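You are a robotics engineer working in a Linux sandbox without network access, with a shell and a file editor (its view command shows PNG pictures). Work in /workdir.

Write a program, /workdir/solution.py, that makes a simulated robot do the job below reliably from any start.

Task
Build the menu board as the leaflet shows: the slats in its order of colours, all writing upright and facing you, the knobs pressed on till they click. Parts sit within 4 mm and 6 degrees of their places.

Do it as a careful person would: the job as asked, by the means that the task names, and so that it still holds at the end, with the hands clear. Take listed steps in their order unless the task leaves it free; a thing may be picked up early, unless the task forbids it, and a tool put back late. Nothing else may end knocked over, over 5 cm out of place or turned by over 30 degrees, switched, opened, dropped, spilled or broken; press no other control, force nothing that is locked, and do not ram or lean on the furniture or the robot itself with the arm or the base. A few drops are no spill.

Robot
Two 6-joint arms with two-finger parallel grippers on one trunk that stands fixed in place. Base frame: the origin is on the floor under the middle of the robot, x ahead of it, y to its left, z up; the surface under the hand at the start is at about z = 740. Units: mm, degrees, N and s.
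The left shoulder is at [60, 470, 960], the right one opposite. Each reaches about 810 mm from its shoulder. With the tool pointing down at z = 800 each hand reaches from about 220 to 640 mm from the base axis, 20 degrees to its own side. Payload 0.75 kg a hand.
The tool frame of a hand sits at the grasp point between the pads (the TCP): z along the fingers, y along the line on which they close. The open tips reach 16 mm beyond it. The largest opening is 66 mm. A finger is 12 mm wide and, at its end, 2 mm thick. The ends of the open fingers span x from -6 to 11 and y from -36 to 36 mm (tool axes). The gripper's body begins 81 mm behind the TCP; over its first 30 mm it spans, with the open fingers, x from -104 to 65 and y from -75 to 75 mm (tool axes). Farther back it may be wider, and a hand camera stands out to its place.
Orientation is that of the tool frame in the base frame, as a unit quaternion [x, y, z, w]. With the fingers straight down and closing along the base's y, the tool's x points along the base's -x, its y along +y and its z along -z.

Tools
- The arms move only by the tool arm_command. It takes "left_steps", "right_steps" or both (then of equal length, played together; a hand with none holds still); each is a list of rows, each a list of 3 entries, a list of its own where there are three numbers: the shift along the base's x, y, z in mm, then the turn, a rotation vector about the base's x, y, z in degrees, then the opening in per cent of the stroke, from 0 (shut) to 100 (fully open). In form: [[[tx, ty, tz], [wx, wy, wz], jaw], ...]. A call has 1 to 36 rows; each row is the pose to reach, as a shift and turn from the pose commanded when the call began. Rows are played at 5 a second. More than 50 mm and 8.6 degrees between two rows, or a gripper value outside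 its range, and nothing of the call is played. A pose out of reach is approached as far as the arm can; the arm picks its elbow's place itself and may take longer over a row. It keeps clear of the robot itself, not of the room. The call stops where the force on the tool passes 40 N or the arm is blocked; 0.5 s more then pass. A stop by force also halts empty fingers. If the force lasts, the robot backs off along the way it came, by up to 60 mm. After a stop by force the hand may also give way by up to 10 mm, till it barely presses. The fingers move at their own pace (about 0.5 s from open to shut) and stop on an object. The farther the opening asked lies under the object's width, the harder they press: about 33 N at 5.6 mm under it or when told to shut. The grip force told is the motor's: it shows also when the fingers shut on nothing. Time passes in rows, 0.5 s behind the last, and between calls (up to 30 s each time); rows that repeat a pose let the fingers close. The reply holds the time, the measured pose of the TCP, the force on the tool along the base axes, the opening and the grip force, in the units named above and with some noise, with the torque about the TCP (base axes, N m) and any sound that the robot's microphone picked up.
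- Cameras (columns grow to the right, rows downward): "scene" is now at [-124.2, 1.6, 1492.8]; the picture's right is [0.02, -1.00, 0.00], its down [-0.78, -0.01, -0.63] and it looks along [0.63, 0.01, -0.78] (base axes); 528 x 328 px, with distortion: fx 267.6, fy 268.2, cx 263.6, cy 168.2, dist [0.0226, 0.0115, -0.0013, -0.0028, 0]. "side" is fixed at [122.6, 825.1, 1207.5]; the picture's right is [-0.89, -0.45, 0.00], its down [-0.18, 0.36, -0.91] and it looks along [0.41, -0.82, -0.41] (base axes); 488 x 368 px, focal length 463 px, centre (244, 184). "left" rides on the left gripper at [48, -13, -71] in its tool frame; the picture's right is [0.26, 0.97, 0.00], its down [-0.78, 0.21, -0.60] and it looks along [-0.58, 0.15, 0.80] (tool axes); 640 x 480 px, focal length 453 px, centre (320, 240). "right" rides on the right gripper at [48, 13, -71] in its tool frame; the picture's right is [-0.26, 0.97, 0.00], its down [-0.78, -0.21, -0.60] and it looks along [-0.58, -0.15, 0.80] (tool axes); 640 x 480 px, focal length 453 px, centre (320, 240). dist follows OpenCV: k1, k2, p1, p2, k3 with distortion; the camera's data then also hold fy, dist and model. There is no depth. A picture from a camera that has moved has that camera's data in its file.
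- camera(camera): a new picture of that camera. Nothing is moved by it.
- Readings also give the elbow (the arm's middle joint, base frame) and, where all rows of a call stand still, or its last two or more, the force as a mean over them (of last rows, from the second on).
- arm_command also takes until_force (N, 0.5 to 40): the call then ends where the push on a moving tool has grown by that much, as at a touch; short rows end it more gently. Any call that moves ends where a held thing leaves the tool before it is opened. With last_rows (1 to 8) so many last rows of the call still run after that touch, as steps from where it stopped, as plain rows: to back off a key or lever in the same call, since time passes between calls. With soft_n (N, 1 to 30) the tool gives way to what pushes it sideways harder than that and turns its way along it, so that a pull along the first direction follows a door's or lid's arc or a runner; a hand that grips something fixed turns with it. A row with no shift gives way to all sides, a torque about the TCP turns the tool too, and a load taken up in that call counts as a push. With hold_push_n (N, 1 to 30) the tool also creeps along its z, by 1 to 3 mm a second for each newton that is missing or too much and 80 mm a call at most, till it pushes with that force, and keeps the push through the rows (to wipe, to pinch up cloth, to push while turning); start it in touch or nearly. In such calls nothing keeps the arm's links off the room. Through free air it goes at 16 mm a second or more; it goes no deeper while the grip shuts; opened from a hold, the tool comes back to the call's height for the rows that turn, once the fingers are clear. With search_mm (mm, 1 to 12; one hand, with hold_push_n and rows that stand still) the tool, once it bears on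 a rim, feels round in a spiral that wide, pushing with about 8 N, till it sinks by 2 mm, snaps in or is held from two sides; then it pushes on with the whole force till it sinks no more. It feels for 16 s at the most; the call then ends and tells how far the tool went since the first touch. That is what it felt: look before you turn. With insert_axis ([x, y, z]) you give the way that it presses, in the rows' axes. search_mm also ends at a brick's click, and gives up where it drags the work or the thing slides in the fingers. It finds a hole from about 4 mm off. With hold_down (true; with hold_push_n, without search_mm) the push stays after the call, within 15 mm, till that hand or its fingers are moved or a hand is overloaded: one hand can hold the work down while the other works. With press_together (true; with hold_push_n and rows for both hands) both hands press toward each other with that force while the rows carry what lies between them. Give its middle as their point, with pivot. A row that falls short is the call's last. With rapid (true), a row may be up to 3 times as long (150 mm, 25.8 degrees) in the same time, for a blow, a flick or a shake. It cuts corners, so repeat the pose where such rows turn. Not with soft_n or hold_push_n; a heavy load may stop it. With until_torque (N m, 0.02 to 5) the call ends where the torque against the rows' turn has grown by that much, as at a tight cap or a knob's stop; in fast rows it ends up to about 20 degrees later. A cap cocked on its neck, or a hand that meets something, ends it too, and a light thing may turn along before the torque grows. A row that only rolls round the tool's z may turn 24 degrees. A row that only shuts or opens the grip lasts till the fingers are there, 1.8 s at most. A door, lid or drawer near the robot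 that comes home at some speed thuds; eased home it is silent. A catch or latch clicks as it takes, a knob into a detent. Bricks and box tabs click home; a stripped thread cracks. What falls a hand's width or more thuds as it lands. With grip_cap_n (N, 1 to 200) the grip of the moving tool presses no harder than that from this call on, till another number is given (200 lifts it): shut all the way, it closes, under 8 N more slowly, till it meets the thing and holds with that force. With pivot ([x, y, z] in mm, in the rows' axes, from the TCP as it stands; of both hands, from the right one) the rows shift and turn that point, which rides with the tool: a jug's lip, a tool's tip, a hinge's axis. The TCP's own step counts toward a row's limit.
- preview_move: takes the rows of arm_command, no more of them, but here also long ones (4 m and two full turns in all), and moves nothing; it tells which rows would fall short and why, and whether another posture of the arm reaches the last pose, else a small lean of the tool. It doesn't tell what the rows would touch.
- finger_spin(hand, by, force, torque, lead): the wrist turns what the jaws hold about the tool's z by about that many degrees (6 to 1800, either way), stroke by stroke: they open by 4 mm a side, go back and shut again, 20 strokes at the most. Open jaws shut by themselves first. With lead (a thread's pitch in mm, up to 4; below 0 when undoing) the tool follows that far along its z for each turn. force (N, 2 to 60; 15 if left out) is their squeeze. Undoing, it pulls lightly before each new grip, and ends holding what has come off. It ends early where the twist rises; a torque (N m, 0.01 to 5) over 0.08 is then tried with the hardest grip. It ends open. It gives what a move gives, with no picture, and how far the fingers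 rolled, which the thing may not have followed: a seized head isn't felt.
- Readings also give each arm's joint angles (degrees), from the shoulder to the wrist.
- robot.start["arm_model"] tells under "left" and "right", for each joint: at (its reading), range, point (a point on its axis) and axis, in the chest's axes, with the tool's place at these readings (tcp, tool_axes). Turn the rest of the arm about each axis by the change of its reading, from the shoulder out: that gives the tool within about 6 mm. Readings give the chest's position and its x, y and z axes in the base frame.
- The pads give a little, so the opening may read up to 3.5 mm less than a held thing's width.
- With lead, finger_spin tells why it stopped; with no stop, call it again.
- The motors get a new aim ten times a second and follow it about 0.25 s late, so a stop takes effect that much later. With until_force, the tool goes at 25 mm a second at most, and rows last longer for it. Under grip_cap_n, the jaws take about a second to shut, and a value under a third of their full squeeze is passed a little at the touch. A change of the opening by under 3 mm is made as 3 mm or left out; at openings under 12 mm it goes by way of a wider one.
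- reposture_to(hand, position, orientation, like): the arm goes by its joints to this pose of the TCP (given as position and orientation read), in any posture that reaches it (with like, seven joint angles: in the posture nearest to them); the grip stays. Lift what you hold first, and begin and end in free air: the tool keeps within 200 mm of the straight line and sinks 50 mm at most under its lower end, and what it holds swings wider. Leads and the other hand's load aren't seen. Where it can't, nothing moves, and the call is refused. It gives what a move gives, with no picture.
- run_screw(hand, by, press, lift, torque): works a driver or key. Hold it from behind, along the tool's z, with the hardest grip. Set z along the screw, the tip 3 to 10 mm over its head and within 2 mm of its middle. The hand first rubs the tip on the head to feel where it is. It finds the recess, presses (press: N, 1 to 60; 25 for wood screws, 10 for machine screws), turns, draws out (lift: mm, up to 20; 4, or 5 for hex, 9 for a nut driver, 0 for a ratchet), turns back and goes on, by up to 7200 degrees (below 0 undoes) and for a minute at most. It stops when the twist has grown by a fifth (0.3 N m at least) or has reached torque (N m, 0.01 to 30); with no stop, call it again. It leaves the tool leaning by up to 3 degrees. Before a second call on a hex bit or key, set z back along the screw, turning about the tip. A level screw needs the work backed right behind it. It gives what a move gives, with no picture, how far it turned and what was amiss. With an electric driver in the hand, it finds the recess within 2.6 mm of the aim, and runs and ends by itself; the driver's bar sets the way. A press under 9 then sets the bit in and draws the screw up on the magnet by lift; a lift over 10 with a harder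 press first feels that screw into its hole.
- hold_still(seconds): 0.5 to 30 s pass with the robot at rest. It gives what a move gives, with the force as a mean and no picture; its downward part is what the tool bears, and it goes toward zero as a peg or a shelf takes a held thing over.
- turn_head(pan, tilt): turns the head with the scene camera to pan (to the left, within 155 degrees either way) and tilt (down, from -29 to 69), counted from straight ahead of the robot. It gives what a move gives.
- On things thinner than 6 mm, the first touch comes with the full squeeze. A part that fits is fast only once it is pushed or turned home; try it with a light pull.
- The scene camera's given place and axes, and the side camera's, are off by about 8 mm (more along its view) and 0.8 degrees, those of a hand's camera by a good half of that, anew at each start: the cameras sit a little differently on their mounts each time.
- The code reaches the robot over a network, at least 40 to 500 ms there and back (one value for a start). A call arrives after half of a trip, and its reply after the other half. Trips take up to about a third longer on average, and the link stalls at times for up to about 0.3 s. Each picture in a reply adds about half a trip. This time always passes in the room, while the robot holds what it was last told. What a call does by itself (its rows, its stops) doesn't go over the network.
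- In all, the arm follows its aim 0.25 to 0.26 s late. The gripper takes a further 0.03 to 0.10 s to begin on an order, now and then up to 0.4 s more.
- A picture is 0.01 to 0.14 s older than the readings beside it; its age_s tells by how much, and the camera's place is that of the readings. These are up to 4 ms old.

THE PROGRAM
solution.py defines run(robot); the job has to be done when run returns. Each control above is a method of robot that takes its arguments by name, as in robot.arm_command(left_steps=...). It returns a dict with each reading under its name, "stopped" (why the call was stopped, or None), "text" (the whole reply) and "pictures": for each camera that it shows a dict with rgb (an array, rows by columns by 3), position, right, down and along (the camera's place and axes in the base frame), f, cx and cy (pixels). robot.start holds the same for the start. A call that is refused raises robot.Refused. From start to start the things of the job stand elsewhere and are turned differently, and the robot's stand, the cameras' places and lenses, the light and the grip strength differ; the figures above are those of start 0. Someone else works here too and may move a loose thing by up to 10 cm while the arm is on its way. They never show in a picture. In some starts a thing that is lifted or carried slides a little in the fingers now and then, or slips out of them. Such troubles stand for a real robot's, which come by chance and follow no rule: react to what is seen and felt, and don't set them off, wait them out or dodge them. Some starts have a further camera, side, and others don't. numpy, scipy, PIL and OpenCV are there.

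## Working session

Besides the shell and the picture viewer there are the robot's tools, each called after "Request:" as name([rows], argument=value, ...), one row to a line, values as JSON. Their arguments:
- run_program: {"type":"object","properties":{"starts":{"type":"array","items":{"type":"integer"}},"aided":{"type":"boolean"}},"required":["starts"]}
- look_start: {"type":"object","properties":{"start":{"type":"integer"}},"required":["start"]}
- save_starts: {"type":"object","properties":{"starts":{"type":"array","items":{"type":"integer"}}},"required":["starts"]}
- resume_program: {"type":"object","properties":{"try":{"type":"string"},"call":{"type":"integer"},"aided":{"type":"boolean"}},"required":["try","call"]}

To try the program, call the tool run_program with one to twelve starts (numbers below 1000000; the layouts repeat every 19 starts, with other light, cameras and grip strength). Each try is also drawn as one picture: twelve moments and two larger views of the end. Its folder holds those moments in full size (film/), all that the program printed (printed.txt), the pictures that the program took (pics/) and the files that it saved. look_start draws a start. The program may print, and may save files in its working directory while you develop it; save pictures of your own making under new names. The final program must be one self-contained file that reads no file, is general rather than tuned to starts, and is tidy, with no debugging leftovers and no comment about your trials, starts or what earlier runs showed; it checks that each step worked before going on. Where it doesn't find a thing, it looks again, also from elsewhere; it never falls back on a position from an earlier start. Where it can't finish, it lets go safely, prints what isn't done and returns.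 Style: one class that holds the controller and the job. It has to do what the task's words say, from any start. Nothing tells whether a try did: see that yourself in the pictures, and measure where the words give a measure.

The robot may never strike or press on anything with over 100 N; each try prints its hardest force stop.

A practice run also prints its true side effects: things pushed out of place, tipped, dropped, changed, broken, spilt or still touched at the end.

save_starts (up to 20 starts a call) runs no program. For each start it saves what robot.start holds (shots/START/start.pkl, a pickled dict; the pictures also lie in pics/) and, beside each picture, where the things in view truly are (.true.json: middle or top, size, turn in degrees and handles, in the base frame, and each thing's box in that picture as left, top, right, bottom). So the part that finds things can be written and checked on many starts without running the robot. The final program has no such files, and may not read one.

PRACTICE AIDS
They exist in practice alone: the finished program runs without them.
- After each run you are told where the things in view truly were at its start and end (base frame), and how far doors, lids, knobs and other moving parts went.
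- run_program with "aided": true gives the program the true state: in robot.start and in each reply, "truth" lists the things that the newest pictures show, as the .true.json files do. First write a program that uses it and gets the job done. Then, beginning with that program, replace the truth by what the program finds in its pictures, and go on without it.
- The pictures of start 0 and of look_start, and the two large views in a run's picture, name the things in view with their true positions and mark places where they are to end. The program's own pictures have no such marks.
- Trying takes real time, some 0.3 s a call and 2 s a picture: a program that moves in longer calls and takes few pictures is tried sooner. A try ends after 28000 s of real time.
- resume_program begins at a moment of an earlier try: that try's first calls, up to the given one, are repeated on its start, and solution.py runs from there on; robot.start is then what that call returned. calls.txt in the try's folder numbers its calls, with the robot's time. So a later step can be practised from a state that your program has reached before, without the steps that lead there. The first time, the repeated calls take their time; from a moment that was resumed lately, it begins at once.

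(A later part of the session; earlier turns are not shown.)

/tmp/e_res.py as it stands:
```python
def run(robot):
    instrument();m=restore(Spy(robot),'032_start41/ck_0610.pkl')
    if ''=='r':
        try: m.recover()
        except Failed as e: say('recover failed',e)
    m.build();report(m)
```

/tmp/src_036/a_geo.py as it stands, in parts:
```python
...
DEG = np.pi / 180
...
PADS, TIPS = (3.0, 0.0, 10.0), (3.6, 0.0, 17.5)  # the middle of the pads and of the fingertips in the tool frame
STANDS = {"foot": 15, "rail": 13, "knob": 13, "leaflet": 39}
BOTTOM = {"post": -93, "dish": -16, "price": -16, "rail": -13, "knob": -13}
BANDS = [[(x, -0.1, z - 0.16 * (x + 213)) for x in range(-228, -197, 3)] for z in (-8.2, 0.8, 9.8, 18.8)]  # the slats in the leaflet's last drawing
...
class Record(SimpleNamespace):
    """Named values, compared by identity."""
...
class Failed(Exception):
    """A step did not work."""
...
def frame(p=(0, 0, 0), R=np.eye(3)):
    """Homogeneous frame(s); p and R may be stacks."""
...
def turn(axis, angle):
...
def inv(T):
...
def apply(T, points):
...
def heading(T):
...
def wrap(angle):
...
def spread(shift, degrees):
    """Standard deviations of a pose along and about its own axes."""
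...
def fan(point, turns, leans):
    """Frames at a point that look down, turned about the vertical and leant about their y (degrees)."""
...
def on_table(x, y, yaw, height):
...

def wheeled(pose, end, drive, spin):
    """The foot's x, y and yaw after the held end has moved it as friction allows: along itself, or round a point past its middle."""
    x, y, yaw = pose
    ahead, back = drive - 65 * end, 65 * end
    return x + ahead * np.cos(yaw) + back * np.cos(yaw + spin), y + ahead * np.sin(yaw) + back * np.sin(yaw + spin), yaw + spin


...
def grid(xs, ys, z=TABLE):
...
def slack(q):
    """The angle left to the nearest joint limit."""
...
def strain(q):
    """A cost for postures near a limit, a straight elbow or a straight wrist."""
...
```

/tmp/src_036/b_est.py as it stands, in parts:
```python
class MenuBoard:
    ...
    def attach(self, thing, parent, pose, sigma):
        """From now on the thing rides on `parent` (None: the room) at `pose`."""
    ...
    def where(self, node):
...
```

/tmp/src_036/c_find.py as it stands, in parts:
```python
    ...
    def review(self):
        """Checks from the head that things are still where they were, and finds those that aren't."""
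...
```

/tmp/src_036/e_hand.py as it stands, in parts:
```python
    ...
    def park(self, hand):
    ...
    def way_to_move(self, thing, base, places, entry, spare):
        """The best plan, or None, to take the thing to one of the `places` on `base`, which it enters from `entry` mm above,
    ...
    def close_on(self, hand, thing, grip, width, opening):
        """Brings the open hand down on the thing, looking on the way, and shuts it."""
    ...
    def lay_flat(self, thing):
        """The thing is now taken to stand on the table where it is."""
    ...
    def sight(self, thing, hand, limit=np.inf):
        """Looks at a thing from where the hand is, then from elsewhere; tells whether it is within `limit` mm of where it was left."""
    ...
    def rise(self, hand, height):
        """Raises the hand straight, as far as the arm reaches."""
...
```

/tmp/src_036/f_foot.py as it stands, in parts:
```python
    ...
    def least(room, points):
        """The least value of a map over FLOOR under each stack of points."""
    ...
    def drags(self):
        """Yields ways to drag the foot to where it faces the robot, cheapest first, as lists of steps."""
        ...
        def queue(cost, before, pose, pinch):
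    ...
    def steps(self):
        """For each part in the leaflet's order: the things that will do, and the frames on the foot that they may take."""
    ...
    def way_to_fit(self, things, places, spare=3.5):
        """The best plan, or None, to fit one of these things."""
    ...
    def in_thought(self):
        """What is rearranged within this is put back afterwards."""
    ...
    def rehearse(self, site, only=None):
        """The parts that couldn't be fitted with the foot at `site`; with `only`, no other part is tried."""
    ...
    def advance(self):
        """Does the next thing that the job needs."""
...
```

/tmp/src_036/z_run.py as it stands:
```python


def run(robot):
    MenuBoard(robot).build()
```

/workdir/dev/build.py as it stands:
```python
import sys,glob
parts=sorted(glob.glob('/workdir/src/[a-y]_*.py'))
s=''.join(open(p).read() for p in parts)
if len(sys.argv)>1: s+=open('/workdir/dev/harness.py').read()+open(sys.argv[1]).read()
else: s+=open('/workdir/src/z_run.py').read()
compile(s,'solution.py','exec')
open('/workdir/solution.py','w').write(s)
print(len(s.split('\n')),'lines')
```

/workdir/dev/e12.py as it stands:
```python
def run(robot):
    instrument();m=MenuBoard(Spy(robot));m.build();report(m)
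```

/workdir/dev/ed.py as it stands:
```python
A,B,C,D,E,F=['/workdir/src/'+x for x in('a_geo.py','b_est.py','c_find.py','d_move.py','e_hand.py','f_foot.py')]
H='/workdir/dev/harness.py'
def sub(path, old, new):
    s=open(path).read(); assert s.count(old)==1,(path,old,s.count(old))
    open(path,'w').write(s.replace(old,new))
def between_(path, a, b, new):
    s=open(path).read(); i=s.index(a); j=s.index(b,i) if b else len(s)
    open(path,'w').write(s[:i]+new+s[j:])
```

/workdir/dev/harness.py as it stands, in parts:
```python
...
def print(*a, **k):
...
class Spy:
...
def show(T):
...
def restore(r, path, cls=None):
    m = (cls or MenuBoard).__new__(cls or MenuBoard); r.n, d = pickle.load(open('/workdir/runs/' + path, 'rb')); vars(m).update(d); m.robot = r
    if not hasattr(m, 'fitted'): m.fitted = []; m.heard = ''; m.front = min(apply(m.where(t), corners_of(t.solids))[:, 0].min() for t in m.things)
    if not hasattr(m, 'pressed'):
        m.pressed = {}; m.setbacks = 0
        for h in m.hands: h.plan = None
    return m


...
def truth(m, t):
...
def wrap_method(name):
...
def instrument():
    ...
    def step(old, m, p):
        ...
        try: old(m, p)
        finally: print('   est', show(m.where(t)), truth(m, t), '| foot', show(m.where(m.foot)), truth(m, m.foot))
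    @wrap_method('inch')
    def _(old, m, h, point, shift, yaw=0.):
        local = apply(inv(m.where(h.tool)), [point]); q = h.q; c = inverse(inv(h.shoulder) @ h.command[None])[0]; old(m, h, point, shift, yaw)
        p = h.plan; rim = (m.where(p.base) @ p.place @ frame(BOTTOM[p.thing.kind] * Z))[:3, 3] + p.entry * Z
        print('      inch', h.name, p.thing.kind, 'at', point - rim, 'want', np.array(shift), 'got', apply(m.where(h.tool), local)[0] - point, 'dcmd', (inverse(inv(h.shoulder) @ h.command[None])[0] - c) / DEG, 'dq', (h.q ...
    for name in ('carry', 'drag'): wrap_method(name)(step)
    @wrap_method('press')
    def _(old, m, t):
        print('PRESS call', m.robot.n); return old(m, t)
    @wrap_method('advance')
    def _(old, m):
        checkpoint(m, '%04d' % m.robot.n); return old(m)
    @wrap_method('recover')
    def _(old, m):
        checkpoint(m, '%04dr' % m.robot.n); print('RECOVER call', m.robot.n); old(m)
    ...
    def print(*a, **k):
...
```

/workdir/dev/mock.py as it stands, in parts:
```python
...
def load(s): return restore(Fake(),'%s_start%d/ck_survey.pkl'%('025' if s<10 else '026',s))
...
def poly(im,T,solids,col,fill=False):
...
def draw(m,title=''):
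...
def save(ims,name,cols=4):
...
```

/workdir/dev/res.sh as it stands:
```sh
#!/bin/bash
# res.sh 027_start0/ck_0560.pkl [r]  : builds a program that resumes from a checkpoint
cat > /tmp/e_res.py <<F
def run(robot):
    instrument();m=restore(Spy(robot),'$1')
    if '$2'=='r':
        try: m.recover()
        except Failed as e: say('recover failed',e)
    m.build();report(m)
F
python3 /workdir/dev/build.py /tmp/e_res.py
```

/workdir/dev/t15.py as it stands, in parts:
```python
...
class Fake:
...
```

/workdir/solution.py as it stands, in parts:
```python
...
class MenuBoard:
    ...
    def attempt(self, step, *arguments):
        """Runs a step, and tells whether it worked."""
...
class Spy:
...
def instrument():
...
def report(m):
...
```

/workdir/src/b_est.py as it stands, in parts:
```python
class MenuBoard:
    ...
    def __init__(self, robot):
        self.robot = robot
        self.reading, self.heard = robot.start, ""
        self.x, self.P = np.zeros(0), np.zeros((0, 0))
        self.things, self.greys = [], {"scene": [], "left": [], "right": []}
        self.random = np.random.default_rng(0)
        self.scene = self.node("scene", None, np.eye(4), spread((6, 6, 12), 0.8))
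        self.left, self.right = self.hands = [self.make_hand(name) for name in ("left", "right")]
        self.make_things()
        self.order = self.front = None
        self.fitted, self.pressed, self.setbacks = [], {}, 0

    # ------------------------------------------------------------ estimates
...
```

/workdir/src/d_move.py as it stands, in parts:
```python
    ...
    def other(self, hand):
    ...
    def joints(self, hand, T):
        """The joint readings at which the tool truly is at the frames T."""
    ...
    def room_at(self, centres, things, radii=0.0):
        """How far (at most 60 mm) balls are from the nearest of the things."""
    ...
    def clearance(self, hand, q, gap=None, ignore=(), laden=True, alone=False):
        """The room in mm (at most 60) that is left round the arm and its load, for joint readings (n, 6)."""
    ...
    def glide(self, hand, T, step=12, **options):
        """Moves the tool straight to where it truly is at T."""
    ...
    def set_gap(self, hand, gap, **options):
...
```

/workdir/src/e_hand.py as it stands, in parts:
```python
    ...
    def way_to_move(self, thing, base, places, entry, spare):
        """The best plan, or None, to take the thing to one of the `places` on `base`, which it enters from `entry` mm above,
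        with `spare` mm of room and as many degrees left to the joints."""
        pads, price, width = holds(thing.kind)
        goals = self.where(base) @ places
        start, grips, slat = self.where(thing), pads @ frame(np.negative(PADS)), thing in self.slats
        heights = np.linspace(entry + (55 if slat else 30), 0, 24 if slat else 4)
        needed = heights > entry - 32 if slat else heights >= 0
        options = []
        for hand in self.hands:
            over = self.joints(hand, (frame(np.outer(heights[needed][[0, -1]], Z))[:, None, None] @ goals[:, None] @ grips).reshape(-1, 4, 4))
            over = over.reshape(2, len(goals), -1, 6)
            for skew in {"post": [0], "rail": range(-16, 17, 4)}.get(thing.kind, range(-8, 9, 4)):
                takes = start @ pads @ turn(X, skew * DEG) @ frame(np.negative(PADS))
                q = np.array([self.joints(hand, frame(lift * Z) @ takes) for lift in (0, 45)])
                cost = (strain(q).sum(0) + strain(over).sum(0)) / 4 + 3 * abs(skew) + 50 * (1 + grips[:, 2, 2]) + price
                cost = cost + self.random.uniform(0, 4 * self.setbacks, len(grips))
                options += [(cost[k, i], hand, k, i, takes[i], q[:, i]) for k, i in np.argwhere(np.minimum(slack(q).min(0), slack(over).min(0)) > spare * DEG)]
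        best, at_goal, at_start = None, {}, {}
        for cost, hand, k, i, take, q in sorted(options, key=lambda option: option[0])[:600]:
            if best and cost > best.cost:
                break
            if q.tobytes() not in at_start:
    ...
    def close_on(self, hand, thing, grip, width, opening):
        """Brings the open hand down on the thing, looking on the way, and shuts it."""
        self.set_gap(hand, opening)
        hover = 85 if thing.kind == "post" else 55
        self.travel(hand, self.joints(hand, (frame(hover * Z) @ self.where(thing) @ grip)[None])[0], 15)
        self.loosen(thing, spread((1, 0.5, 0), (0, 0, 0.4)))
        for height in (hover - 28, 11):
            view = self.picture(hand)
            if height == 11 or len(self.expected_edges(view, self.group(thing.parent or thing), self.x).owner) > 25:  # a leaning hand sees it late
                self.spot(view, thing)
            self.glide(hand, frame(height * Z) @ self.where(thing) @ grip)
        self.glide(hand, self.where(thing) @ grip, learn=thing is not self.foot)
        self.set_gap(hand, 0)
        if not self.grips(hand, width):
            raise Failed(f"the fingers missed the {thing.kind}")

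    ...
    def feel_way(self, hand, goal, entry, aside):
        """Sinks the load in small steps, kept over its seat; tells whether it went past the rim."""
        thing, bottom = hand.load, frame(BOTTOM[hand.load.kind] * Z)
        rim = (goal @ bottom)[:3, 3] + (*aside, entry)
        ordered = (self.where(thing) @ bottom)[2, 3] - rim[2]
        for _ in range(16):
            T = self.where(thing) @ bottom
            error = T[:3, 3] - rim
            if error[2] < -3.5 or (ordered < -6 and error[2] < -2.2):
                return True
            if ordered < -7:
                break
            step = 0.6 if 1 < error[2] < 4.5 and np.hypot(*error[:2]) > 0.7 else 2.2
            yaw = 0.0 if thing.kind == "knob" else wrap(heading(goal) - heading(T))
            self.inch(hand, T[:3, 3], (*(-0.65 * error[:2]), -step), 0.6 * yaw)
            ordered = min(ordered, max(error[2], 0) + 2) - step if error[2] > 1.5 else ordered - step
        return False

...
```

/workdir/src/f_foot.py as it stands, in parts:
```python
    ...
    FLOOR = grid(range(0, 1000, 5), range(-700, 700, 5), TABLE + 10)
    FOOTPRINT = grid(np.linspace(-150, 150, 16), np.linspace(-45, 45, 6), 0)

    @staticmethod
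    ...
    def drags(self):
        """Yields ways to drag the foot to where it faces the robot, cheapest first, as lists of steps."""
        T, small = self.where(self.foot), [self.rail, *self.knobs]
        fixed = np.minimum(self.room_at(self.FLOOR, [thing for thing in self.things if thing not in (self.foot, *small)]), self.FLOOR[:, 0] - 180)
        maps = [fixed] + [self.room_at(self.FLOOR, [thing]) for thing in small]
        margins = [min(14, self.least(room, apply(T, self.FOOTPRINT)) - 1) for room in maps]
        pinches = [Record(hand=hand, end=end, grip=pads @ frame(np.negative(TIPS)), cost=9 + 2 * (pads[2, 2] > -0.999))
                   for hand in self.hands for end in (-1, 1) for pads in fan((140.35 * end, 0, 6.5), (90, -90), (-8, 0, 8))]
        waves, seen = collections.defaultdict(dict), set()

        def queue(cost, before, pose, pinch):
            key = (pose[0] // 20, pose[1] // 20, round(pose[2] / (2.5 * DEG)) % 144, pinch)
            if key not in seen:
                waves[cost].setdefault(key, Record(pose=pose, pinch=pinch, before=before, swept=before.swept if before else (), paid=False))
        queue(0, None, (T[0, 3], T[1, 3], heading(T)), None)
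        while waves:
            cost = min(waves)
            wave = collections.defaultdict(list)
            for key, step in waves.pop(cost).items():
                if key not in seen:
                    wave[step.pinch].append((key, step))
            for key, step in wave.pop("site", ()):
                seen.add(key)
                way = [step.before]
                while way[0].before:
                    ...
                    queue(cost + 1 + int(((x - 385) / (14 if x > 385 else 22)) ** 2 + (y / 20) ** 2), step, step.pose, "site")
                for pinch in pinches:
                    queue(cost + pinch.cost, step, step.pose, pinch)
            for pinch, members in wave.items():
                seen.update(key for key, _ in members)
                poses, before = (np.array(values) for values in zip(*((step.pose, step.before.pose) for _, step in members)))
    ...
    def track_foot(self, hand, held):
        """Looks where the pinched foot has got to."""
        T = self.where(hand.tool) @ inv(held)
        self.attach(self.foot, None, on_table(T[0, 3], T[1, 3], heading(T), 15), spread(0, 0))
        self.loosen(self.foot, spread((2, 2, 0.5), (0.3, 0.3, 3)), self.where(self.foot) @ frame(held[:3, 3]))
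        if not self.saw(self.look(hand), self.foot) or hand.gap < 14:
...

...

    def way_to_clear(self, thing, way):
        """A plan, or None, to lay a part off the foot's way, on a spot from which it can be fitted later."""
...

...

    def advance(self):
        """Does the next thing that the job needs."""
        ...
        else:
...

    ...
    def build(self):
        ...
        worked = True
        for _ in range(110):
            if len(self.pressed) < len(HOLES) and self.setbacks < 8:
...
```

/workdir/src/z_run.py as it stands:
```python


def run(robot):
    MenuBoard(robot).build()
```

```bash
cd /workdir; cat > /tmp/p2.py <<'F'
exec(open('/workdir/dev/ed.py').read())
sub(A,'''def wheeled(pose''','''def footing(T):
    """The x, y and yaw of a thing on the table."""
    return T[0, 3], T[1, 3], heading(T)


def wheeled(pose''')
sub(A,'''BOTTOM = {''','''HOVER = collections.defaultdict(lambda: 55, post=85)  # from how high a hand comes down on a thing
BOTTOM = {''')
sub(B,'''        self.fitted, self.pressed, self.setbacks = [], {}, 0
''','''        self.fitted, self.pressed, self.shifted, self.setbacks = [], {}, collections.Counter(), 0
''')
sub(E,'''        options = []
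        for hand in self.hands:
            over =''','''        options, most = [], 0 if thing in self.posts else 16 if slat and self.setbacks else 8
        for hand in self.hands:
            over =''')
sub(E,'''{"post": [0], "rail": range(-16, 17, 4)}.get(thing.kind, range(-8, 9, 4)):''','''range(-most, most + 1, 4):''')
sub(E,'''for lift in (0, 45)])''','''for lift in (0, HOVER[thing.kind])])''')
sub(E,'''        hover = 85 if thing.kind == "post" else 55
''','''        hover = HOVER[thing.kind]
''')
sub(E,'''        T = self.where(thing)
        self.attach(thing, None, on_table(T[0, 3], T[1, 3], heading(T), STANDS[thing.kind]), spread((3, 3, 0.1), (0.05, 0.05, 2 * (thing not in self.knobs))))
''','''        T = on_table(*footing(self.where(thing)), STANDS[thing.kind])
        self.attach(thing, None, T, spread((3, 3, 0.1), (0.05, 0.05, 2 * (thing not in self.knobs))))
''')
sub(F,'''        pinches = [Record(hand=hand, end=end, grip=pads @ frame(np.negative(TIPS)), cost=9 + 2 * (pads[2, 2] > -0.999))
                   for hand in self.hands for end in (-1, 1) for pads in fan((140.35 * end, 0, 6.5), (90, -90), (-8, 0, 8))]
''','''        pinches = [Record(hand=hand, end=end, skew=skew, cost=9 + 2 * (pads[2, 2] > -0.999) + 3 * skew,
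                          grip=turn(Y, 0) @ frame((140.35 * end, 0, 6.5 - skew / 8)) @ turn(Y, end * skew * DEG) @ pads @ frame(np.negative(TIPS)))
                   for hand in self.hands for end in (-1, 1) for skew in (0, 13) for pads in fan(0 * Z, (90, -90), (-8, 0, 8))]
'''.replace('turn(Y, 0) @ ',''))
sub(F,'''        queue(0, None, (T[0, 3], T[1, 3], heading(T)), None)
''','''        queue(0, None, footing(T), None)
''')
sub(F,'''                for pinch in pinches:
                    queue(cost + pinch.cost, step, step.pose, pinch)
''','''                for pinch in pinches:
                    if not (pinch.skew and step.before):  # a skewed pinch only serves to get at a foot that lies far off
                        queue(cost + pinch.cost, step, step.pose, pinch)
''')
sub(F,'''        T = self.where(hand.tool) @ inv(held)
        self.attach(self.foot, None, on_table(T[0, 3], T[1, 3], heading(T), 15), spread(0, 0))
''','''        self.attach(self.foot, None, on_table(*footing(self.where(hand.tool) @ inv(held)), 15), spread(0, 0))
''')
sub(F,'''    FOOTPRINT = grid(np.linspace(-150, 150, 16), np.linspace(-45, 45, 6), 0)
''','''    FOOTPRINTS = {"foot": grid(range(-150, 151, 20), range(-45, 46, 18), 0), "rail": grid(range(-140, 141, 20), (-14, 14), 0), "knob": grid((-11, 11), (-11, 11), 0)}
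''')
s=open(F).read().replace('self.FOOTPRINT)','footprint)').replace('''T, small = self.where(self.foot), [self.rail, *self.knobs]''','''T, small, footprint = self.where(self.foot), [self.rail, *self.knobs], self.FOOTPRINTS["foot"]''');open(F,'w').write(s)
between_(F,'    def way_to_clear(','    def advance(','''    def room_for(self, thing):
        """A map over FLOOR of the room that the other things and the table's edges leave."""
        x, y = self.FLOOR.T[:2]
        return np.minimum(self.room_at(self.FLOOR, [other for other in self.things if other is not thing]), np.minimum(x - self.front, 520 - np.abs(y)) + 18)

    def way_to_clear(self, thing, poses):
        """A plan, or None, to lay a part off the foot's way through `poses`, on a spot from which it can be fitted later."""
        room, long = self.room_for(thing), thing is self.rail
        with self.in_thought():
            for pose in poses:
                self.attach(self.foot, None, on_table(*pose, 15), spread(0, 0))
                room = np.minimum(room, self.room_at(self.FLOOR, [self.foot]) - 10)
        spots = np.array(list(itertools.product(range(230, 620, 15), range(-510, 511, 15), np.arange(0, 360, 15 if long else 360) * DEG)))
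        frames = on_table(*spots.T, STANDS[thing.kind])
        room = self.least(room, apply(frames, self.FOOTPRINTS[thing.kind]))
        reach = cdist(spots[:, :2], [hand.shoulder[:2, 3] for hand in self.hands]).min(1)
        far = np.linalg.norm(spots[:, :2] - self.where(thing)[:2, 3], axis=1)
        cost = np.where(room > 16, np.abs(reach - 400) / 8 + far / 30 - np.minimum(room, 45), np.inf)
        for _ in range(60):
            k = cost.argmin()
            if np.isinf(cost[k]):
                break
            cost[(np.linalg.norm(spots[:, :2] - spots[k, :2], axis=1) < 40) & (np.abs(wrap(spots[:, 2] - spots[k, 2])) < 20 * DEG)] = np.inf
            plan = self.way_to_move(thing, None, frames[k] @ turn(Z, np.arange(1 if long else 8) * np.pi / 4), 0, 2)
            with self.in_thought():
                self.attach(thing, None, frames[k], spread(0, 0))
                if plan and not self.rehearse(poses[-1], thing):
                    return plan
        return None

    def way_to_fetch(self):
        """A plan, or None, to slide the rail to where it is easier to reach, with any pinch that gets at it."""
        start, shifts, plans = self.where(self.rail), grid(range(-100, 101, 10), range(-100, 101, 10), 0), []
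        grips = np.vstack([fan((x, 0, 4 + abs(skew) / 6), (0, 180), range(-50, 51, 10)) @ turn(X, skew * DEG) @ frame(np.negative(PADS))
                           for x in range(-120, 121, 40) for skew in range(-28, 29, 4)])
        room = self.least(self.room_for(self.rail), apply(start, self.FOOTPRINTS["rail"]) + np.linspace(0, shifts, 8)[:, :, None])
        shifts = shifts[room.min(0) > min(room[0, 0] - 1, 22)]
        for hand in self.hands:
            awkward = np.abs(cdist(start[:2, 3] + np.vstack([shifts, 0 * Z])[:, :2], [hand.shoulder[:2, 3]])[:, 0] - 400)
            if awkward.min() < awkward[-1] - 20:
                shift = shifts[awkward.argmin()]
                q = np.array([self.joints(hand, frame(p) @ start @ grips) for p in (55 * Z, 0 * Z, shift / 2, shift, shift + 50 * Z)])
                cost = strain(q).mean(0) + 50 * (1 + grips[:, 2, 2]) + 150 * np.abs(grips[:, 2, 1]) + self.random.uniform(0, 4 * self.setbacks, len(grips))
                plans += [Record(cost=cost[i] + awkward.min(), hand=hand, grip=grips[i], shift=shift)
                          for i in sorted(np.flatnonzero(slack(q).min(0) > 2 * DEG), key=cost.__getitem__)[:80]
                          if self.clearance(hand, q[:, i], 44, [self.rail], alone=True).min() > 2]
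        return min(plans, key=lambda plan: plan.cost, default=None)

    def fetch(self, plan):
        """Slides the rail along the table."""
        hand = plan.hand
        self.park(self.other(hand))
        self.close_on(hand, self.rail, plan.grip, 29.5, 44)
        self.glide(hand, frame(plan.shift) @ self.where(self.rail) @ plan.grip, learn=False)
        self.attach(self.rail, None, self.where(hand.tool) @ inv(plan.grip), spread(0, 0))
        self.set_gap(hand, 44)
        self.rise(hand, 50)
        self.lay_flat(self.rail)
        self.sight(self.rail, hand)

    def make_way(self, things, poses):
        """An action with its plan, or None, that gets one of these parts off the foot's way through `poses`, or within reach."""
        for thing in things:
            if thing.parent is None and self.shifted[thing] < 6:
                move = self.carry, self.way_to_move(thing, None, self.where(thing)[None], 0, 2) and self.way_to_clear(thing, poses)
                if not move[1] and thing is self.rail:
                    move = self.fetch, self.way_to_fetch()
                if move[1]:
                    self.shifted[thing] += 1
                    return move
        return None

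    def prospects(self):
        """Yields ways for the foot, each with the parts to be shifted first; at last also ways that leave some part out of reach."""
        rest = []
        for way in itertools.islice(self.drags(), 25):
            stuck = self.rehearse(way[-1].pose)
            print("  way", len(way), np.array(way[-1].pose) / (1, 1, DEG), "strokes", sum(not s.pinch for s in way) - 1, [t.kind for t in way[-1].swept], [t.kind for t in stuck])
            rest.append((len(stuck), way))
            if all(thing.parent is None for thing in stuck):
                yield way, stuck or way[-1].swept
        for _, way in sorted(rest, key=lambda entry: entry[0]):
            yield way, way[-1].swept

    def next_move(self):
        """What brings the foot nearer to a site where the board can be built: an action with its plan, or None once it is there."""
        for way, in_way in self.prospects():
            if not in_way:
                return (self.drag, way) if len(way) > 1 else None
            move = self.make_way(in_way, [step.pose for step in way])
            if move:
                return move
        raise Failed("no site for the foot")

    def begin_next(self):
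        """Moves the foot, or what is in its way, till it faces the robot; after that, fits the next part."""
        self.review()
        move = None if self.fitted else self.next_move()
        if not move:
            things, places = self.steps()[len(self.fitted)]
            plan = self.way_to_fit(things, places, 1)
            move = (self.carry, plan) if plan else self.make_way(things, [footing(self.where(self.foot))])
            if not move:
                raise Failed(f"no way to fit the {things[0].kind}")
        move[0](move[1])

''')
sub(F,'for _ in range(110):','for _ in range(85):')
sub(H,'''    if not hasattr(m, 'pressed'):''','''    if not hasattr(m, 'shifted'): m.shifted = collections.Counter()
    if not hasattr(m, 'pressed'):''')
sub(H,'''    @wrap_method('press')''','''    @wrap_method('fetch')
    def _(old, m, p):
        print('FETCH call', m.robot.n, p.hand.name, p.shift, show(p.grip), 'skew %.0f' % (np.arcsin(p.grip[2, 1]) / DEG))
        try: old(m, p)
        finally: print('   est', show(m.where(m.rail)), truth(m, m.rail))
    @wrap_method('press')''')
F
python3 /tmp/p2.py && python3 dev/build.py dev/e12.py; cd dev; cat > t27.py <<'F'
exec(open('mock.py').read())
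def simulate(m,im,fit=False):
    try:
      for it in range(16):
        mv=m.next_move()
        if not mv: break
        f,p=mv
        if f.__name__=='drag':
            poses=[st.pose for st in itertools.takewhile(lambda st: st.pinch,p[2:])];print('   drag',p[1].pinch.hand.name,'skew',p[1].pinch.skew,len(poses),np.array(poses[-1])/(1,1,DEG))
            for q in poses: poly(im,on_table(*q,15),m.foot.solids,(120,180,230))
            poly(im,on_table(*q,15),m.foot.solids,(0,60,140))
            m.attach(m.foot,None,on_table(*(np.array(poses[-1])+np.random.normal(0,1,3)*(2,2,.8*DEG)),15),spread(0,0))
        elif f.__name__=='fetch':
            print('   fetch',p.hand.name,p.shift,show(p.grip),'skew %.0f'%(np.arcsin(p.grip[2,1])/DEG));m.attach(m.rail,None,frame(p.shift)@m.where(m.rail),spread(0,0));poly(im,m.where(m.rail),m.rail.solids,(255,200,0))
        else:
            print('   aside',p.thing.kind,p.hand.name,'cost %.0f'%p.cost,show(p.place),show(p.grip));m.attach(p.thing,None,p.place,spread(0,0));poly(im,p.place,p.thing.solids,(255,0,255))
    except Failed as e: print('FAILED',e)
    poly(im,m.where(m.foot),m.foot.solids,(0,0,255))
if sys.argv[0].endswith('t27.py'):
  ims=[]
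  for s in sys.argv[2:]:
    m=load(int(s)) if s.isdigit() else restore(Fake(),s);print('LAYOUT',s,'front %.0f'%m.front);t0=time.time();im=draw(m,str(s))
    simulate(m,im);ims.append(im);print('   time %.0f'%(time.time()-t0),flush=True)
    save(ims,sys.argv[1],4)
F
timeout 550 python3 t27.py /tmp/a.png 15 036_start53/ck_0048.pkl 036_start53/ck_0115.pkl 10
```

```text
1854 lines
LAYOUT 15 front 226
  way 12 [382.64 -79.36 -90.  ] strokes 2 [] ['rail']
   fetch right [ -10. -100.    0.] [-118.8    1.4   15.6] yaw 180.0 tilt 167.2 skew -8
  way 12 [382.64 -79.36 -90.  ] strokes 2 [] []
   drag right skew 0 4 [336.67 -98.4  -45.  ]
  way 6 [385.97 -80.93 -90.  ] strokes 1 [] []
   drag left skew 0 3 [385.97 -80.93 -90.  ]
  way 1 [385.21 -80.43 -89.24] strokes 0 [] []
   time 39
LAYOUT 036_start53/ck_0048.pkl front 228
  way 12 [384.52 -81.3  -90.  ] strokes 2 [] ['rail']
   fetch right [ -10. -100.    0.] [-124.7    1.4   14.6] yaw -0.0 tilt 167.2 skew 8
  way 12 [384.52 -81.3  -90.  ] strokes 2 [] []
   drag right skew 0 4 [ 338.55 -100.34  -45.  ]
  way 6 [384.48 -83.21 -90.  ] strokes 1 [] []
   drag left skew 0 3 [384.48 -83.21 -90.  ]
  way 1 [379.4  -82.73 -89.59] strokes 0 [] []
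   time 41
LAYOUT 036_start53/ck_0115.pkl front 228
  way 6 [377.49 -73.86 -90.  ] strokes 1 [] ['rail']
   fetch right [-100.  -70.    0.] [-127.4    2.8   13.5] yaw -0.0 tilt 146.4 skew 14
  way 6 [377.49 -73.86 -90.  ] strokes 1 [] []
   drag left skew 0 3 [377.49 -73.86 -90.  ]
  way 1 [374.08 -75.87 -90.24] strokes 0 [] []
   time 25
LAYOUT 10 front 308
  way 35 [367.74  -0.53 -90.  ] strokes 3 ['rail'] []
   aside rail left cost 2 [485. 480. 753.] yaw 0.0 tilt 0.0 [ 4.7  0.  11.3] yaw 180.0 tilt 170.0
  way 34 [368.32  -0.92 -90.  ] strokes 3 [] []
   drag right skew 0 5 [ 488.4   -41.85 -210.  ]
  way 29 [360.8    7.37 270.  ] strokes 2 [] []
   drag left skew 0 17 [399.41   7.19 210.  ]
  way 8 [340.86  15.24 -90.  ] strokes 1 [] []
   drag left skew 0 5 [340.86  15.24 -90.  ]
  way 1 [339.23  15.9  -88.26] strokes 0 [] []
   time 75
```

View /tmp/a.png

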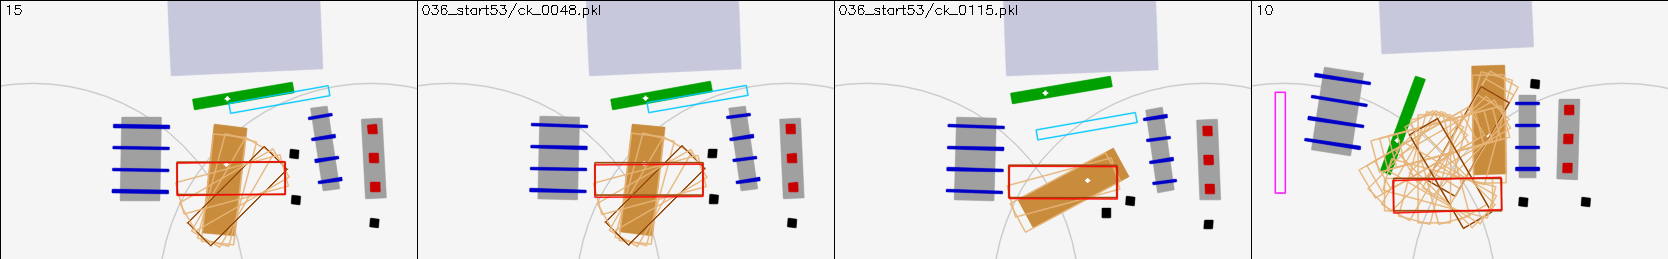

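```bash
cd /workdir; dev/res.sh 036_start53/ck_0115.pkl
```

```text
1858 lines
```

Request:
resume_program(try="036_start53", call=115, aided=true)

```text
start 53: the program ran to its end; ended at 1220 s after 650 calls; force stops 0; side effects: none; picture: runs/037_start53/film.png
truly, at the start (base frame, mm): menu board foot middle [379.0, -63.0, 755.0], turned -7.0 degrees; grooved post middle [360.0, -480.0, 839.0], turned -87.0 degrees; grooved post middle [440.0, -477.0, 839.0], turned -87.0 degrees; grooved post middle [520.0, -473.0, 839.0], turned -87.0 degrees; dish slat middle [469.0, 167.0, 761.0], turned -91.0 degrees; dish slat middle [349.0, 169.0, 761.0], turned -91.0 degrees; dish slat middle [529.0, 165.0, 761.0], turned -91.0 degrees; dish slat middle [409.0, 168.0, 761.0], turned -91.0 degrees; price slat middle [437.0, -347.0, 761.0], turned -82.0 degrees; price slat middle [556.0, -329.0, 761.0], turned -82.0 degrees; price slat middle [378.0, -356.0, 761.0], turned -82.0 degrees; price slat middle [496.0, -338.0, 761.0], turned -82.0 degrees; top rail middle [613.0, -117.0, 753.0], turned 100.0 degrees; post knob middle [452.0, -257.0, 753.0], turned -145.0 degrees; post knob middle [325.0, -261.0, 753.0], turned 51.0 degrees; post knob middle [261.0, -477.0, 753.0], turned 155.0 degrees
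truly, at the end (base frame, mm): menu board foot middle [387.0, -71.0, 755.0], turned -89.0 degrees; grooved post middle [386.0, 53.0, 843.0], turned -88.0 degrees; grooved post middle [388.0, -116.0, 843.0], turned -90.0 degrees; grooved post middle [389.0, -195.0, 843.0], turned -89.0 degrees; dish slat middle [387.0, -31.0, 786.0], turned -90.0 degrees; dish slat middle [387.0, -32.0, 818.0], turned -90.0 degrees; dish slat middle [387.0, -32.0, 849.0], turned -90.0 degrees; dish slat middle [387.0, -32.0, 881.0], turned -90.0 degrees; price slat middle [388.0, -155.0, 786.0], turned -89.0 degrees; price slat middle [388.0, -156.0, 818.0], turned -89.0 degrees; price slat middle [388.0, -155.0, 849.0], turned -89.0 degrees; price slat middle [388.0, -155.0, 881.0], turned -90.0 degrees; top rail middle [388.0, -70.0, 912.0], turned -89.0 degrees; post knob middle [386.0, 53.0, 938.0], turned 86.0 degrees; post knob middle [388.0, -116.0, 938.0], turned 52.0 degrees; post knob middle [389.0, -195.0, 938.0], turned 160.0 degrees
END fitted 15 pressed [True, True, True] calls 764
```

```bash
cd /workdir; grep -v "inch\|press\|look\|feel" runs/037_start53/log.txt | cut -c1-200 | head -50
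```

```text
  way 6 [377.56 -73.85 -90.  ] strokes 1 [] ['rail']
FETCH call 116 right [-100.  -70.    0.] [-127.4    2.8   13.5] yaw -0.0 tilt 146.4 skew 14
   est [ 547.6 -138.3  753. ] yaw 91.0 tilt 0.0 true [ 550. -137.  753.] yaw 91 tilt 0
  way 6 [375.8  -74.14 -90.  ] strokes 1 [] []
DRAG foot call 132 t 307
   drag [375.8  -74.14 -90.  ] [382.  -70.9 755.5] yaw -87.6 tilt 0.4 [-4.1, 3.0, 0.2]
   drag [378.53 -74.2  -92.41] [384.8 -70.8 755.4] yaw -90.2 tilt 0.5 [-2.3, 3.7, 1.7]
   est [384.6 -70.2 755. ] yaw -89.8 tilt 0.0 true [387. -71. 755.] yaw -90 tilt 0 | foot [384.6 -70.2 755. ] yaw -89.8 tilt 0.0 true [387. -71. 755.] yaw -90 tilt 0
  way 1 [385.34 -70.31 -89.51] strokes 0 [] []
FIT post call 155 t 351 right cost 3 low 0 grip [ 6.2  0.  34.4] yaw 180.0 tilt 160.0
   est [384.2  53.4 843.1] yaw -89.5 tilt 0.0 true [386.  53. 858.] yaw -89 tilt 0 | foot [385.2 -70.6 755.1] yaw -89.5 tilt 0.0 true [387. -71. 755.] yaw -90 tilt 0
FIT post call 190 t 406 right cost 2 low 0 grip [-1.2  0.  36.4] yaw -0.0 tilt 170.0
   est [ 385.1 -115.9  842.9] yaw -89.6 tilt 0.1 true [ 387. -115.  858.] yaw -89 tilt 1 | foot [384.8 -70.7 755. ] yaw -89.6 tilt 0.1 true [387. -71. 755.] yaw -89 tilt 0
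FIT post call 243 t 470 right cost 3 low 0 grip [-1.2  0.  36.4] yaw -0.0 tilt 170.0
   est [ 385.5 -194.9  843. ] yaw -89.6 tilt 0.1 true [ 387. -196.  856.] yaw -90 tilt 1 | foot [384.7 -70.8 755.2] yaw -89.6 tilt 0.1 true [387. -71. 755.] yaw -89 tilt 0
FIT dish call 278 t 512 left cost 30 low 48 grip [-24.7   0.   19.8] yaw -0.0 tilt 170.0
   est [384.5 -31.4 786.3] yaw -89.6 tilt 0.1 true [387. -32. 908.] yaw -90 tilt 0 | foot [384.8 -70.8 755.2] yaw -89.6 tilt 0.1 true [387. -71. 755.] yaw -89 tilt 0
FIT price call 316 t 568 right cost 36 low 72 grip [ 3.   0.  20.5] yaw 180.0 tilt 180.0
   est [ 385.3 -155.6  786.2] yaw -89.6 tilt 0.1 true [ 387. -155.  911.] yaw -89 tilt 2 | foot [384.8 -71.1 755.3] yaw -89.6 tilt 0.1 true [387. -71. 755.] yaw -89 tilt 0
FIT dish call 353 t 623 left cost 16 low 20 grip [-24.7   0.   19.8] yaw -0.0 tilt 170.0
   est [384.6 -31.6 818.4] yaw -89.7 tilt 0.1 true [387. -31. 786.] yaw -90 tilt 0 | foot [384.8 -71.1 755.3] yaw -89.7 tilt 0.1 true [387. -71. 755.] yaw -89 tilt 0
FIT price call 391 t 676 right cost 20 low 40 grip [ 3.   0.  20.5] yaw 180.0 tilt 180.0
   est [ 385.3 -155.7  818.3] yaw -89.7 tilt 0.0 true [ 388. -155.  786.] yaw -89 tilt 0 | foot [384.8 -71.1 755.4] yaw -89.7 tilt 0.0 true [387. -71. 755.] yaw -89 tilt 0
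FIT dish call 427 t 727 left cost 3 low 0 grip [-6.2  0.  18.9] yaw -0.0 tilt 160.0
   est [384.7 -31.7 850.4] yaw -89.7 tilt 0.1 true [387. -31. 818.] yaw -90 tilt 0 | foot [384.8 -71.2 755.4] yaw -89.7 tilt 0.1 true [387. -71. 755.] yaw -89 tilt 0
FIT price call 465 t 778 right cost 3 low 5 grip [ 2.1  0.  20.7] yaw 180.0 tilt 175.0
   est [ 385.4 -155.7  850.4] yaw -89.7 tilt 0.1 true [ 387. -156.  818.] yaw -89 tilt 0 | foot [384.9 -71.2 755.4] yaw -89.7 tilt 0.1 true [387. -71. 755.] yaw -89 tilt 0
FIT dish call 503 t 832 left cost 3 low 0 grip [-6.2  0.  18.9] yaw -0.0 tilt 160.0
   est [384.9 -31.7 882.4] yaw -89.7 tilt 0.1 true [387. -31. 912.] yaw -90 tilt 0 | foot [384.9 -71.2 755.4] yaw -89.7 tilt 0.1 true [387. -71. 755.] yaw -89 tilt 0
FIT price call 540 t 884 right cost 0 low 0 grip [ 3.   0.  20.5] yaw 180.0 tilt 180.0
   est [ 385.4 -155.7  882.4] yaw -89.8 tilt 0.1 true [ 388. -156.  911.] yaw -90 tilt 1 | foot [384.9 -71.2 755.5] yaw -89.8 tilt 0.1 true [387. -71. 755.] yaw -89 tilt 0
FIT rail call 576 t 933 right cost 3 low 0 grip [ 1.2  0.  12.4] yaw 180.0 tilt 170.0
   est [385.1 -71.2 912.5] yaw -89.8 tilt 0.1 true [388. -72. 942.] yaw -90 tilt 0 | foot [384.9 -71.2 755.5] yaw -89.8 tilt 0.1 true [387. -71. 755.] yaw -89 tilt 0
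FIT knob call 611 t 984 right cost 4 low 0 grip [ 0.   0.6 13.4] yaw 90.0 tilt 160.0
   est [384.8  52.8 938.5] yaw 135.2 tilt 0.1 true [387.  53. 945.] yaw 84 tilt 1 | foot [385.  -71.2 755.5] yaw -89.8 tilt 0.1 true [387. -71. 755.] yaw -89 tilt 0
PRESS call 644
   [664 arm_command] heard: snap
FIT knob call 667 t 1071 right cost 0 low 0 grip [ 3.  0. 13.] yaw 180.0 tilt 180.0
   est [ 385.3 -116.2  938.5] yaw -89.8 tilt 0.1 true [ 388. -115.  944.] yaw 55 tilt 0 | foot [385.  -71.2 755.5] yaw -89.8 tilt 0.1 true [387. -71. 755.] yaw -89 tilt 0
PRESS call 702
   [712 arm_command] heard: snap
FIT knob call 715 t 1148 right cost 10 low 0 grip [-0.3 -1.2 13.4] yaw 75.0 tilt 170.0
   UNSEEN 731 knob
   UNSEEN 743 knob
   est [ 385.5 -195.2  938.6] yaw -89.9 tilt 0.1 true [ 388. -194.  944.] yaw 159 tilt 1 | foot [385.  -71.2 755.5] yaw -89.9 tilt 0.1 true [387. -71. 755.] yaw -89 tilt 0
PRESS call 748
   [761 arm_command] heard: snap
The menu board is built.
```

View /workdir/runs/037_start53/film.png

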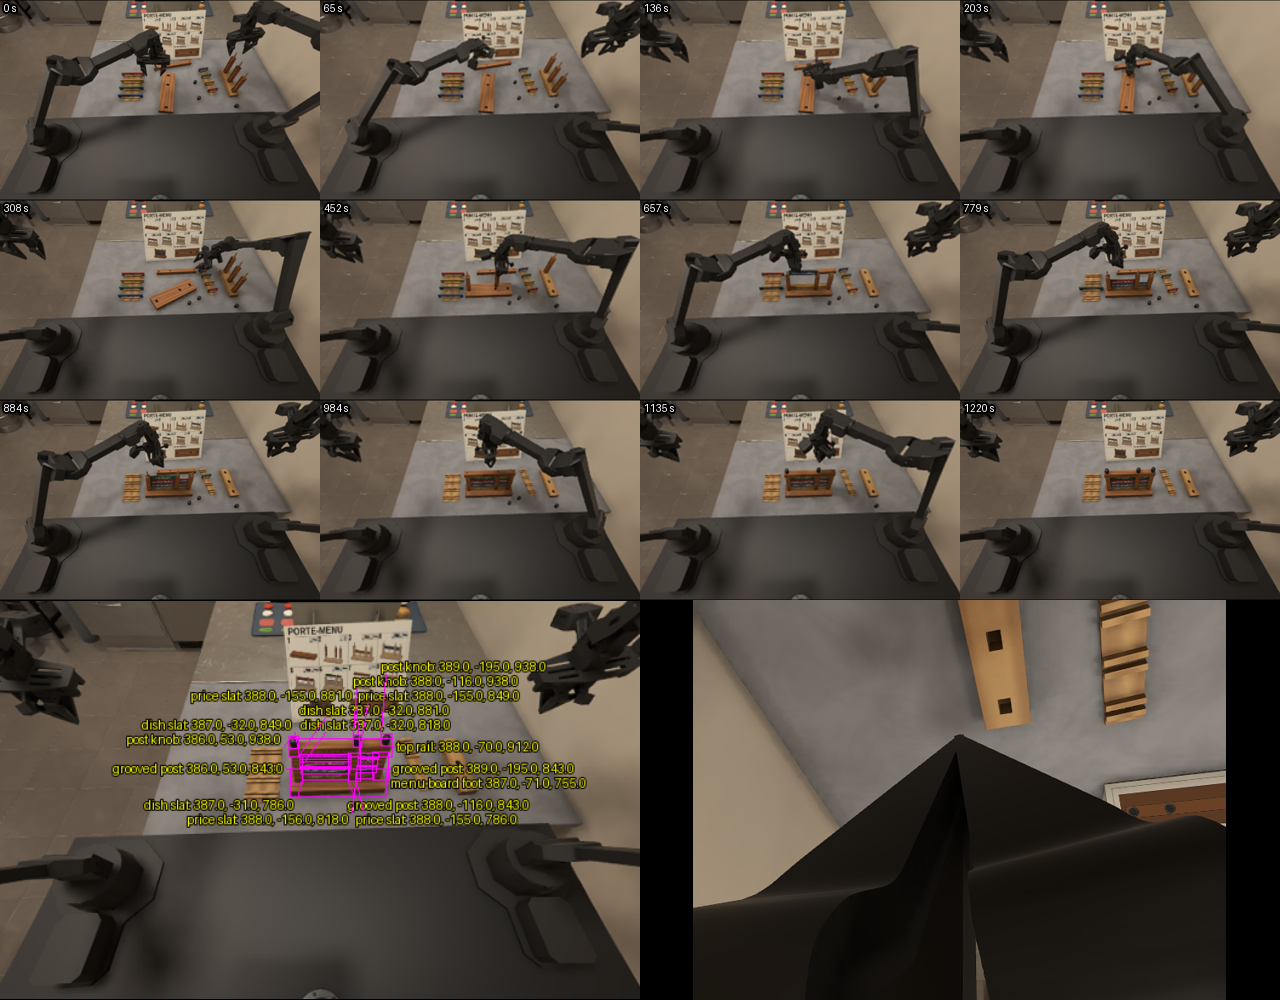

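```bash
cd /workdir; for s in 51 52 54 55 56 57 58 59 60; do echo $s $(grep "^FIT\|^ASIDE\|^DRAG" runs/036_start$s/log.txt | head -4 | cut -d' ' -f1-4); done; ls runs/036_start55 | grep ck | head -5; ls runs/036_start57 | grep ck | head
```

```text
51 ASIDE rail call 48 DRAG foot call 71 DRAG foot call 91 FIT post call 116
52 DRAG foot call 47 FIT post call 67 FIT post call 119 FIT post call 157
54 ASIDE rail call 52 DRAG foot call 77 ASIDE knob call 108 DRAG foot call 132
55 ASIDE rail call 48 ASIDE knob call 72 DRAG foot call 96 DRAG foot call 134
56 ASIDE knob call 55 ASIDE knob call 172 ASIDE rail call 195 DRAG foot call 218
57 ASIDE rail call 49 ASIDE knob call 73 DRAG foot call 97 DRAG foot call 131
58 ASIDE knob call 49 ASIDE knob call 72 DRAG foot call 96 DRAG foot call 118
59 ASIDE knob call 49 ASIDE knob call 73 ASIDE rail call 96 DRAG foot call 120
60 ASIDE rail call 49 DRAG foot call 74 DRAG foot call 102 FIT post call 125
ck_0000.pkl
ck_0047.pkl
ck_0071.pkl
ck_0095.pkl
ck_0133.pkl
ck_0000.pkl
ck_0048.pkl
ck_0072.pkl
ck_0096.pkl
ck_0130.pkl
ck_0158.pkl
ck_0181.pkl
ck_0215.pkl
ck_0217.pkl
ck_0251.pkl
```

```bash
cd /workdir; cat > /tmp/e_res.py <<F
def run(robot):
    instrument();m=restore(Spy(robot),'036_start57/ck_0096.pkl')
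    for _ in range(3):
        if not m.attempt(m.advance): m.attempt(m.recover)
    report(m)
F
python3 dev/build.py /tmp/e_res.py; sed -i 's/for skew in (0, 13)/for skew in (13,)/; s/if not (pinch.skew and step.before):/if True:/' solution.py; sed -n '/ASIDE knob call 55/,/ASIDE knob call 172/p' runs/036_start56/log.txt | cut -c1-160
```

```text
1857 lines
ASIDE knob call 55 t 138 right cost 0 low 0 grip [-0. -3. 13.] yaw 90.0 tilt 180.0
    look 63 right !knob:0/51
   est [ 421.1 -140.9  752.9] yaw -94.5 tilt 0.0 true [427. -65. 753.] yaw -32 tilt 0 | foot [532.8 -13.3 755. ] yaw 76.5 tilt 0.1 true [531. -10. 755.] yaw 77 
Trouble: the knob isn't where it was
RECOVER call 63
    look 68 scene !price:11/20 !price:3/16
    look 71 right !knob:0/28
GUESS knob [0.52 0.36 0.24 0.23] [428. -68.] -99
GUESS knob [0.17 0.08 0.  ] [ 566. -460.] -99
GUESS knob [0.34 0.3  0.24 0.17] [326. 322.] -99
GUESS knob [0.46 0.33 0.31 0.25] [ 182. -390.] -99
GUESS knob [0.46 0.42 0.4  0.37] [ 208. -262.] -99
GUESS knob [0.33 0.24 0.2  0.  ] [436. 364.] -99
GUESS knob [0.34 0.31 0.25 0.24] [520. 132.] -99
GUESS knob [0.19 0.15 0.11 0.11] [484.   6.] -99
GUESS knob [0.41 0.41 0.39 0.27] [210.  58.] -99
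    look 104 right !price:8/18
GUESS knob [0.39 0.35 0.  ] [ 464. -154.] -99
GUESS knob [0.18 0.16 0.09 0.08] [ 720. -180.] -99
GUESS knob [0.2 0.2 0.2 0. ] [212. 380.] -99
GUESS knob [0.33 0.18 0.18 0.17] [556. 272.] -99
GUESS knob [0.87 0.32 0.24 0.24] [428. -66.] -99
GUESS knob [0.27 0.26 0.21 0.17] [ 206. -476.] -99
GUESS knob [0.48 0.4  0.38 0.37] [ 180. -150.] -99
GUESS knob [0.23 0.12 0.  ] [554. 280.] -99
GUESS knob [0.42 0.27 0.27 0.25] [490. 244.] -99
GUESS knob [0.26 0.23 0.17 0.  ] [210. 186.] -99
GUESS knob [0.2  0.17 0.09 0.05] [ 448. -440.] -99
GUESS knob [0.53 0.38 0.  ] [426. -72.] -99
GUESS knob [0.49 0.35 0.33 0.25] [210. 102.] -99
GUESS knob [0.29 0.  ] [ 706. -182.] -99
GUESS knob [0.16 0.09 0.  ] [486. 358.] -99
GUESS knob [0.5  0.39 0.24 0.21] [ 208. -354.] -99
GUESS knob [0.18 0.14 0.08 0.07] [ 568. -464.] -99
GUESS knob [0.33 0.18 0.14 0.09] [558. 272.] -99
GUESS knob [0.21 0.  ] [552. 278.] -99
GUESS knob [1.   0.48 0.36 0.25] [428. -66.] -99
    look 172 scene !price:10/19
  way 27 [369.44  -1.02 -90.  ] strokes 2 ['knob', 'rail'] ['rail', 'knob']
ASIDE knob call 172 t 478 left cost 8 low 0 grip [-2.4  0.  13.2] yaw 180.0 tilt 150.0
```

Request:
resume_program(try="036_start57", call=96, aided=true)

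```text
start 57: the program ran to its end; ended at 336 s after 76 calls; force stops 0; side effects: none; picture: runs/038_start57/film.png
truly, at the start (base frame, mm): menu board foot middle [556.0, -10.0, 755.0], turned -134.0 degrees; grooved post middle [346.0, -315.0, 839.0], turned -98.0 degrees; grooved post middle [425.0, -326.0, 839.0], turned -98.0 degrees; grooved post middle [505.0, -337.0, 839.0], turned -98.0 degrees; dish slat middle [458.0, 287.0, 761.0], turned -101.0 degrees; dish slat middle [340.0, 311.0, 761.0], turned -101.0 degrees; dish slat middle [517.0, 276.0, 761.0], turned -101.0 degrees; dish slat middle [399.0, 299.0, 761.0], turned -101.0 degrees; price slat middle [474.0, -229.0, 761.0], turned -95.0 degrees; price slat middle [593.0, -240.0, 761.0], turned -95.0 degrees; price slat middle [414.0, -224.0, 761.0], turned -95.0 degrees; price slat middle [534.0, -234.0, 761.0], turned -95.0 degrees; top rail middle [372.0, 30.0, 753.0], turned 95.0 degrees; post knob middle [658.0, -353.0, 753.0], turned -168.0 degrees; post knob middle [308.0, -64.0, 753.0], turned 155.0 degrees; post knob middle [309.0, -170.0, 753.0], turned -25.0 degrees
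truly, at the end (base frame, mm): menu board foot middle [430.0, -5.0, 755.0], turned -89.0 degrees; grooved post middle [346.0, -315.0, 839.0], turned -98.0 degrees; grooved post middle [429.0, 119.0, 843.0], turned -89.0 degrees; grooved post middle [505.0, -337.0, 839.0], turned -98.0 degrees; dish slat middle [458.0, 287.0, 761.0], turned -101.0 degrees; dish slat middle [340.0, 311.0, 761.0], turned -101.0 degrees; dish slat middle [517.0, 276.0, 761.0], turned -101.0 degrees; dish slat middle [399.0, 299.0, 761.0], turned -101.0 degrees; price slat middle [474.0, -229.0, 761.0], turned -95.0 degrees; price slat middle [593.0, -240.0, 761.0], turned -95.0 degrees; price slat middle [414.0, -224.0, 761.0], turned -95.0 degrees; price slat middle [534.0, -234.0, 761.0], turned -95.0 degrees; top rail middle [475.0, 429.0, 753.0], turned 165.0 degrees; post knob middle [658.0, -353.0, 753.0], turned -168.0 degrees; post knob middle [452.0, -422.0, 753.0], turned -110.0 degrees; post knob middle [309.0, -170.0, 753.0], turned -25.0 degrees
END fitted 1 pressed [] calls 171
```

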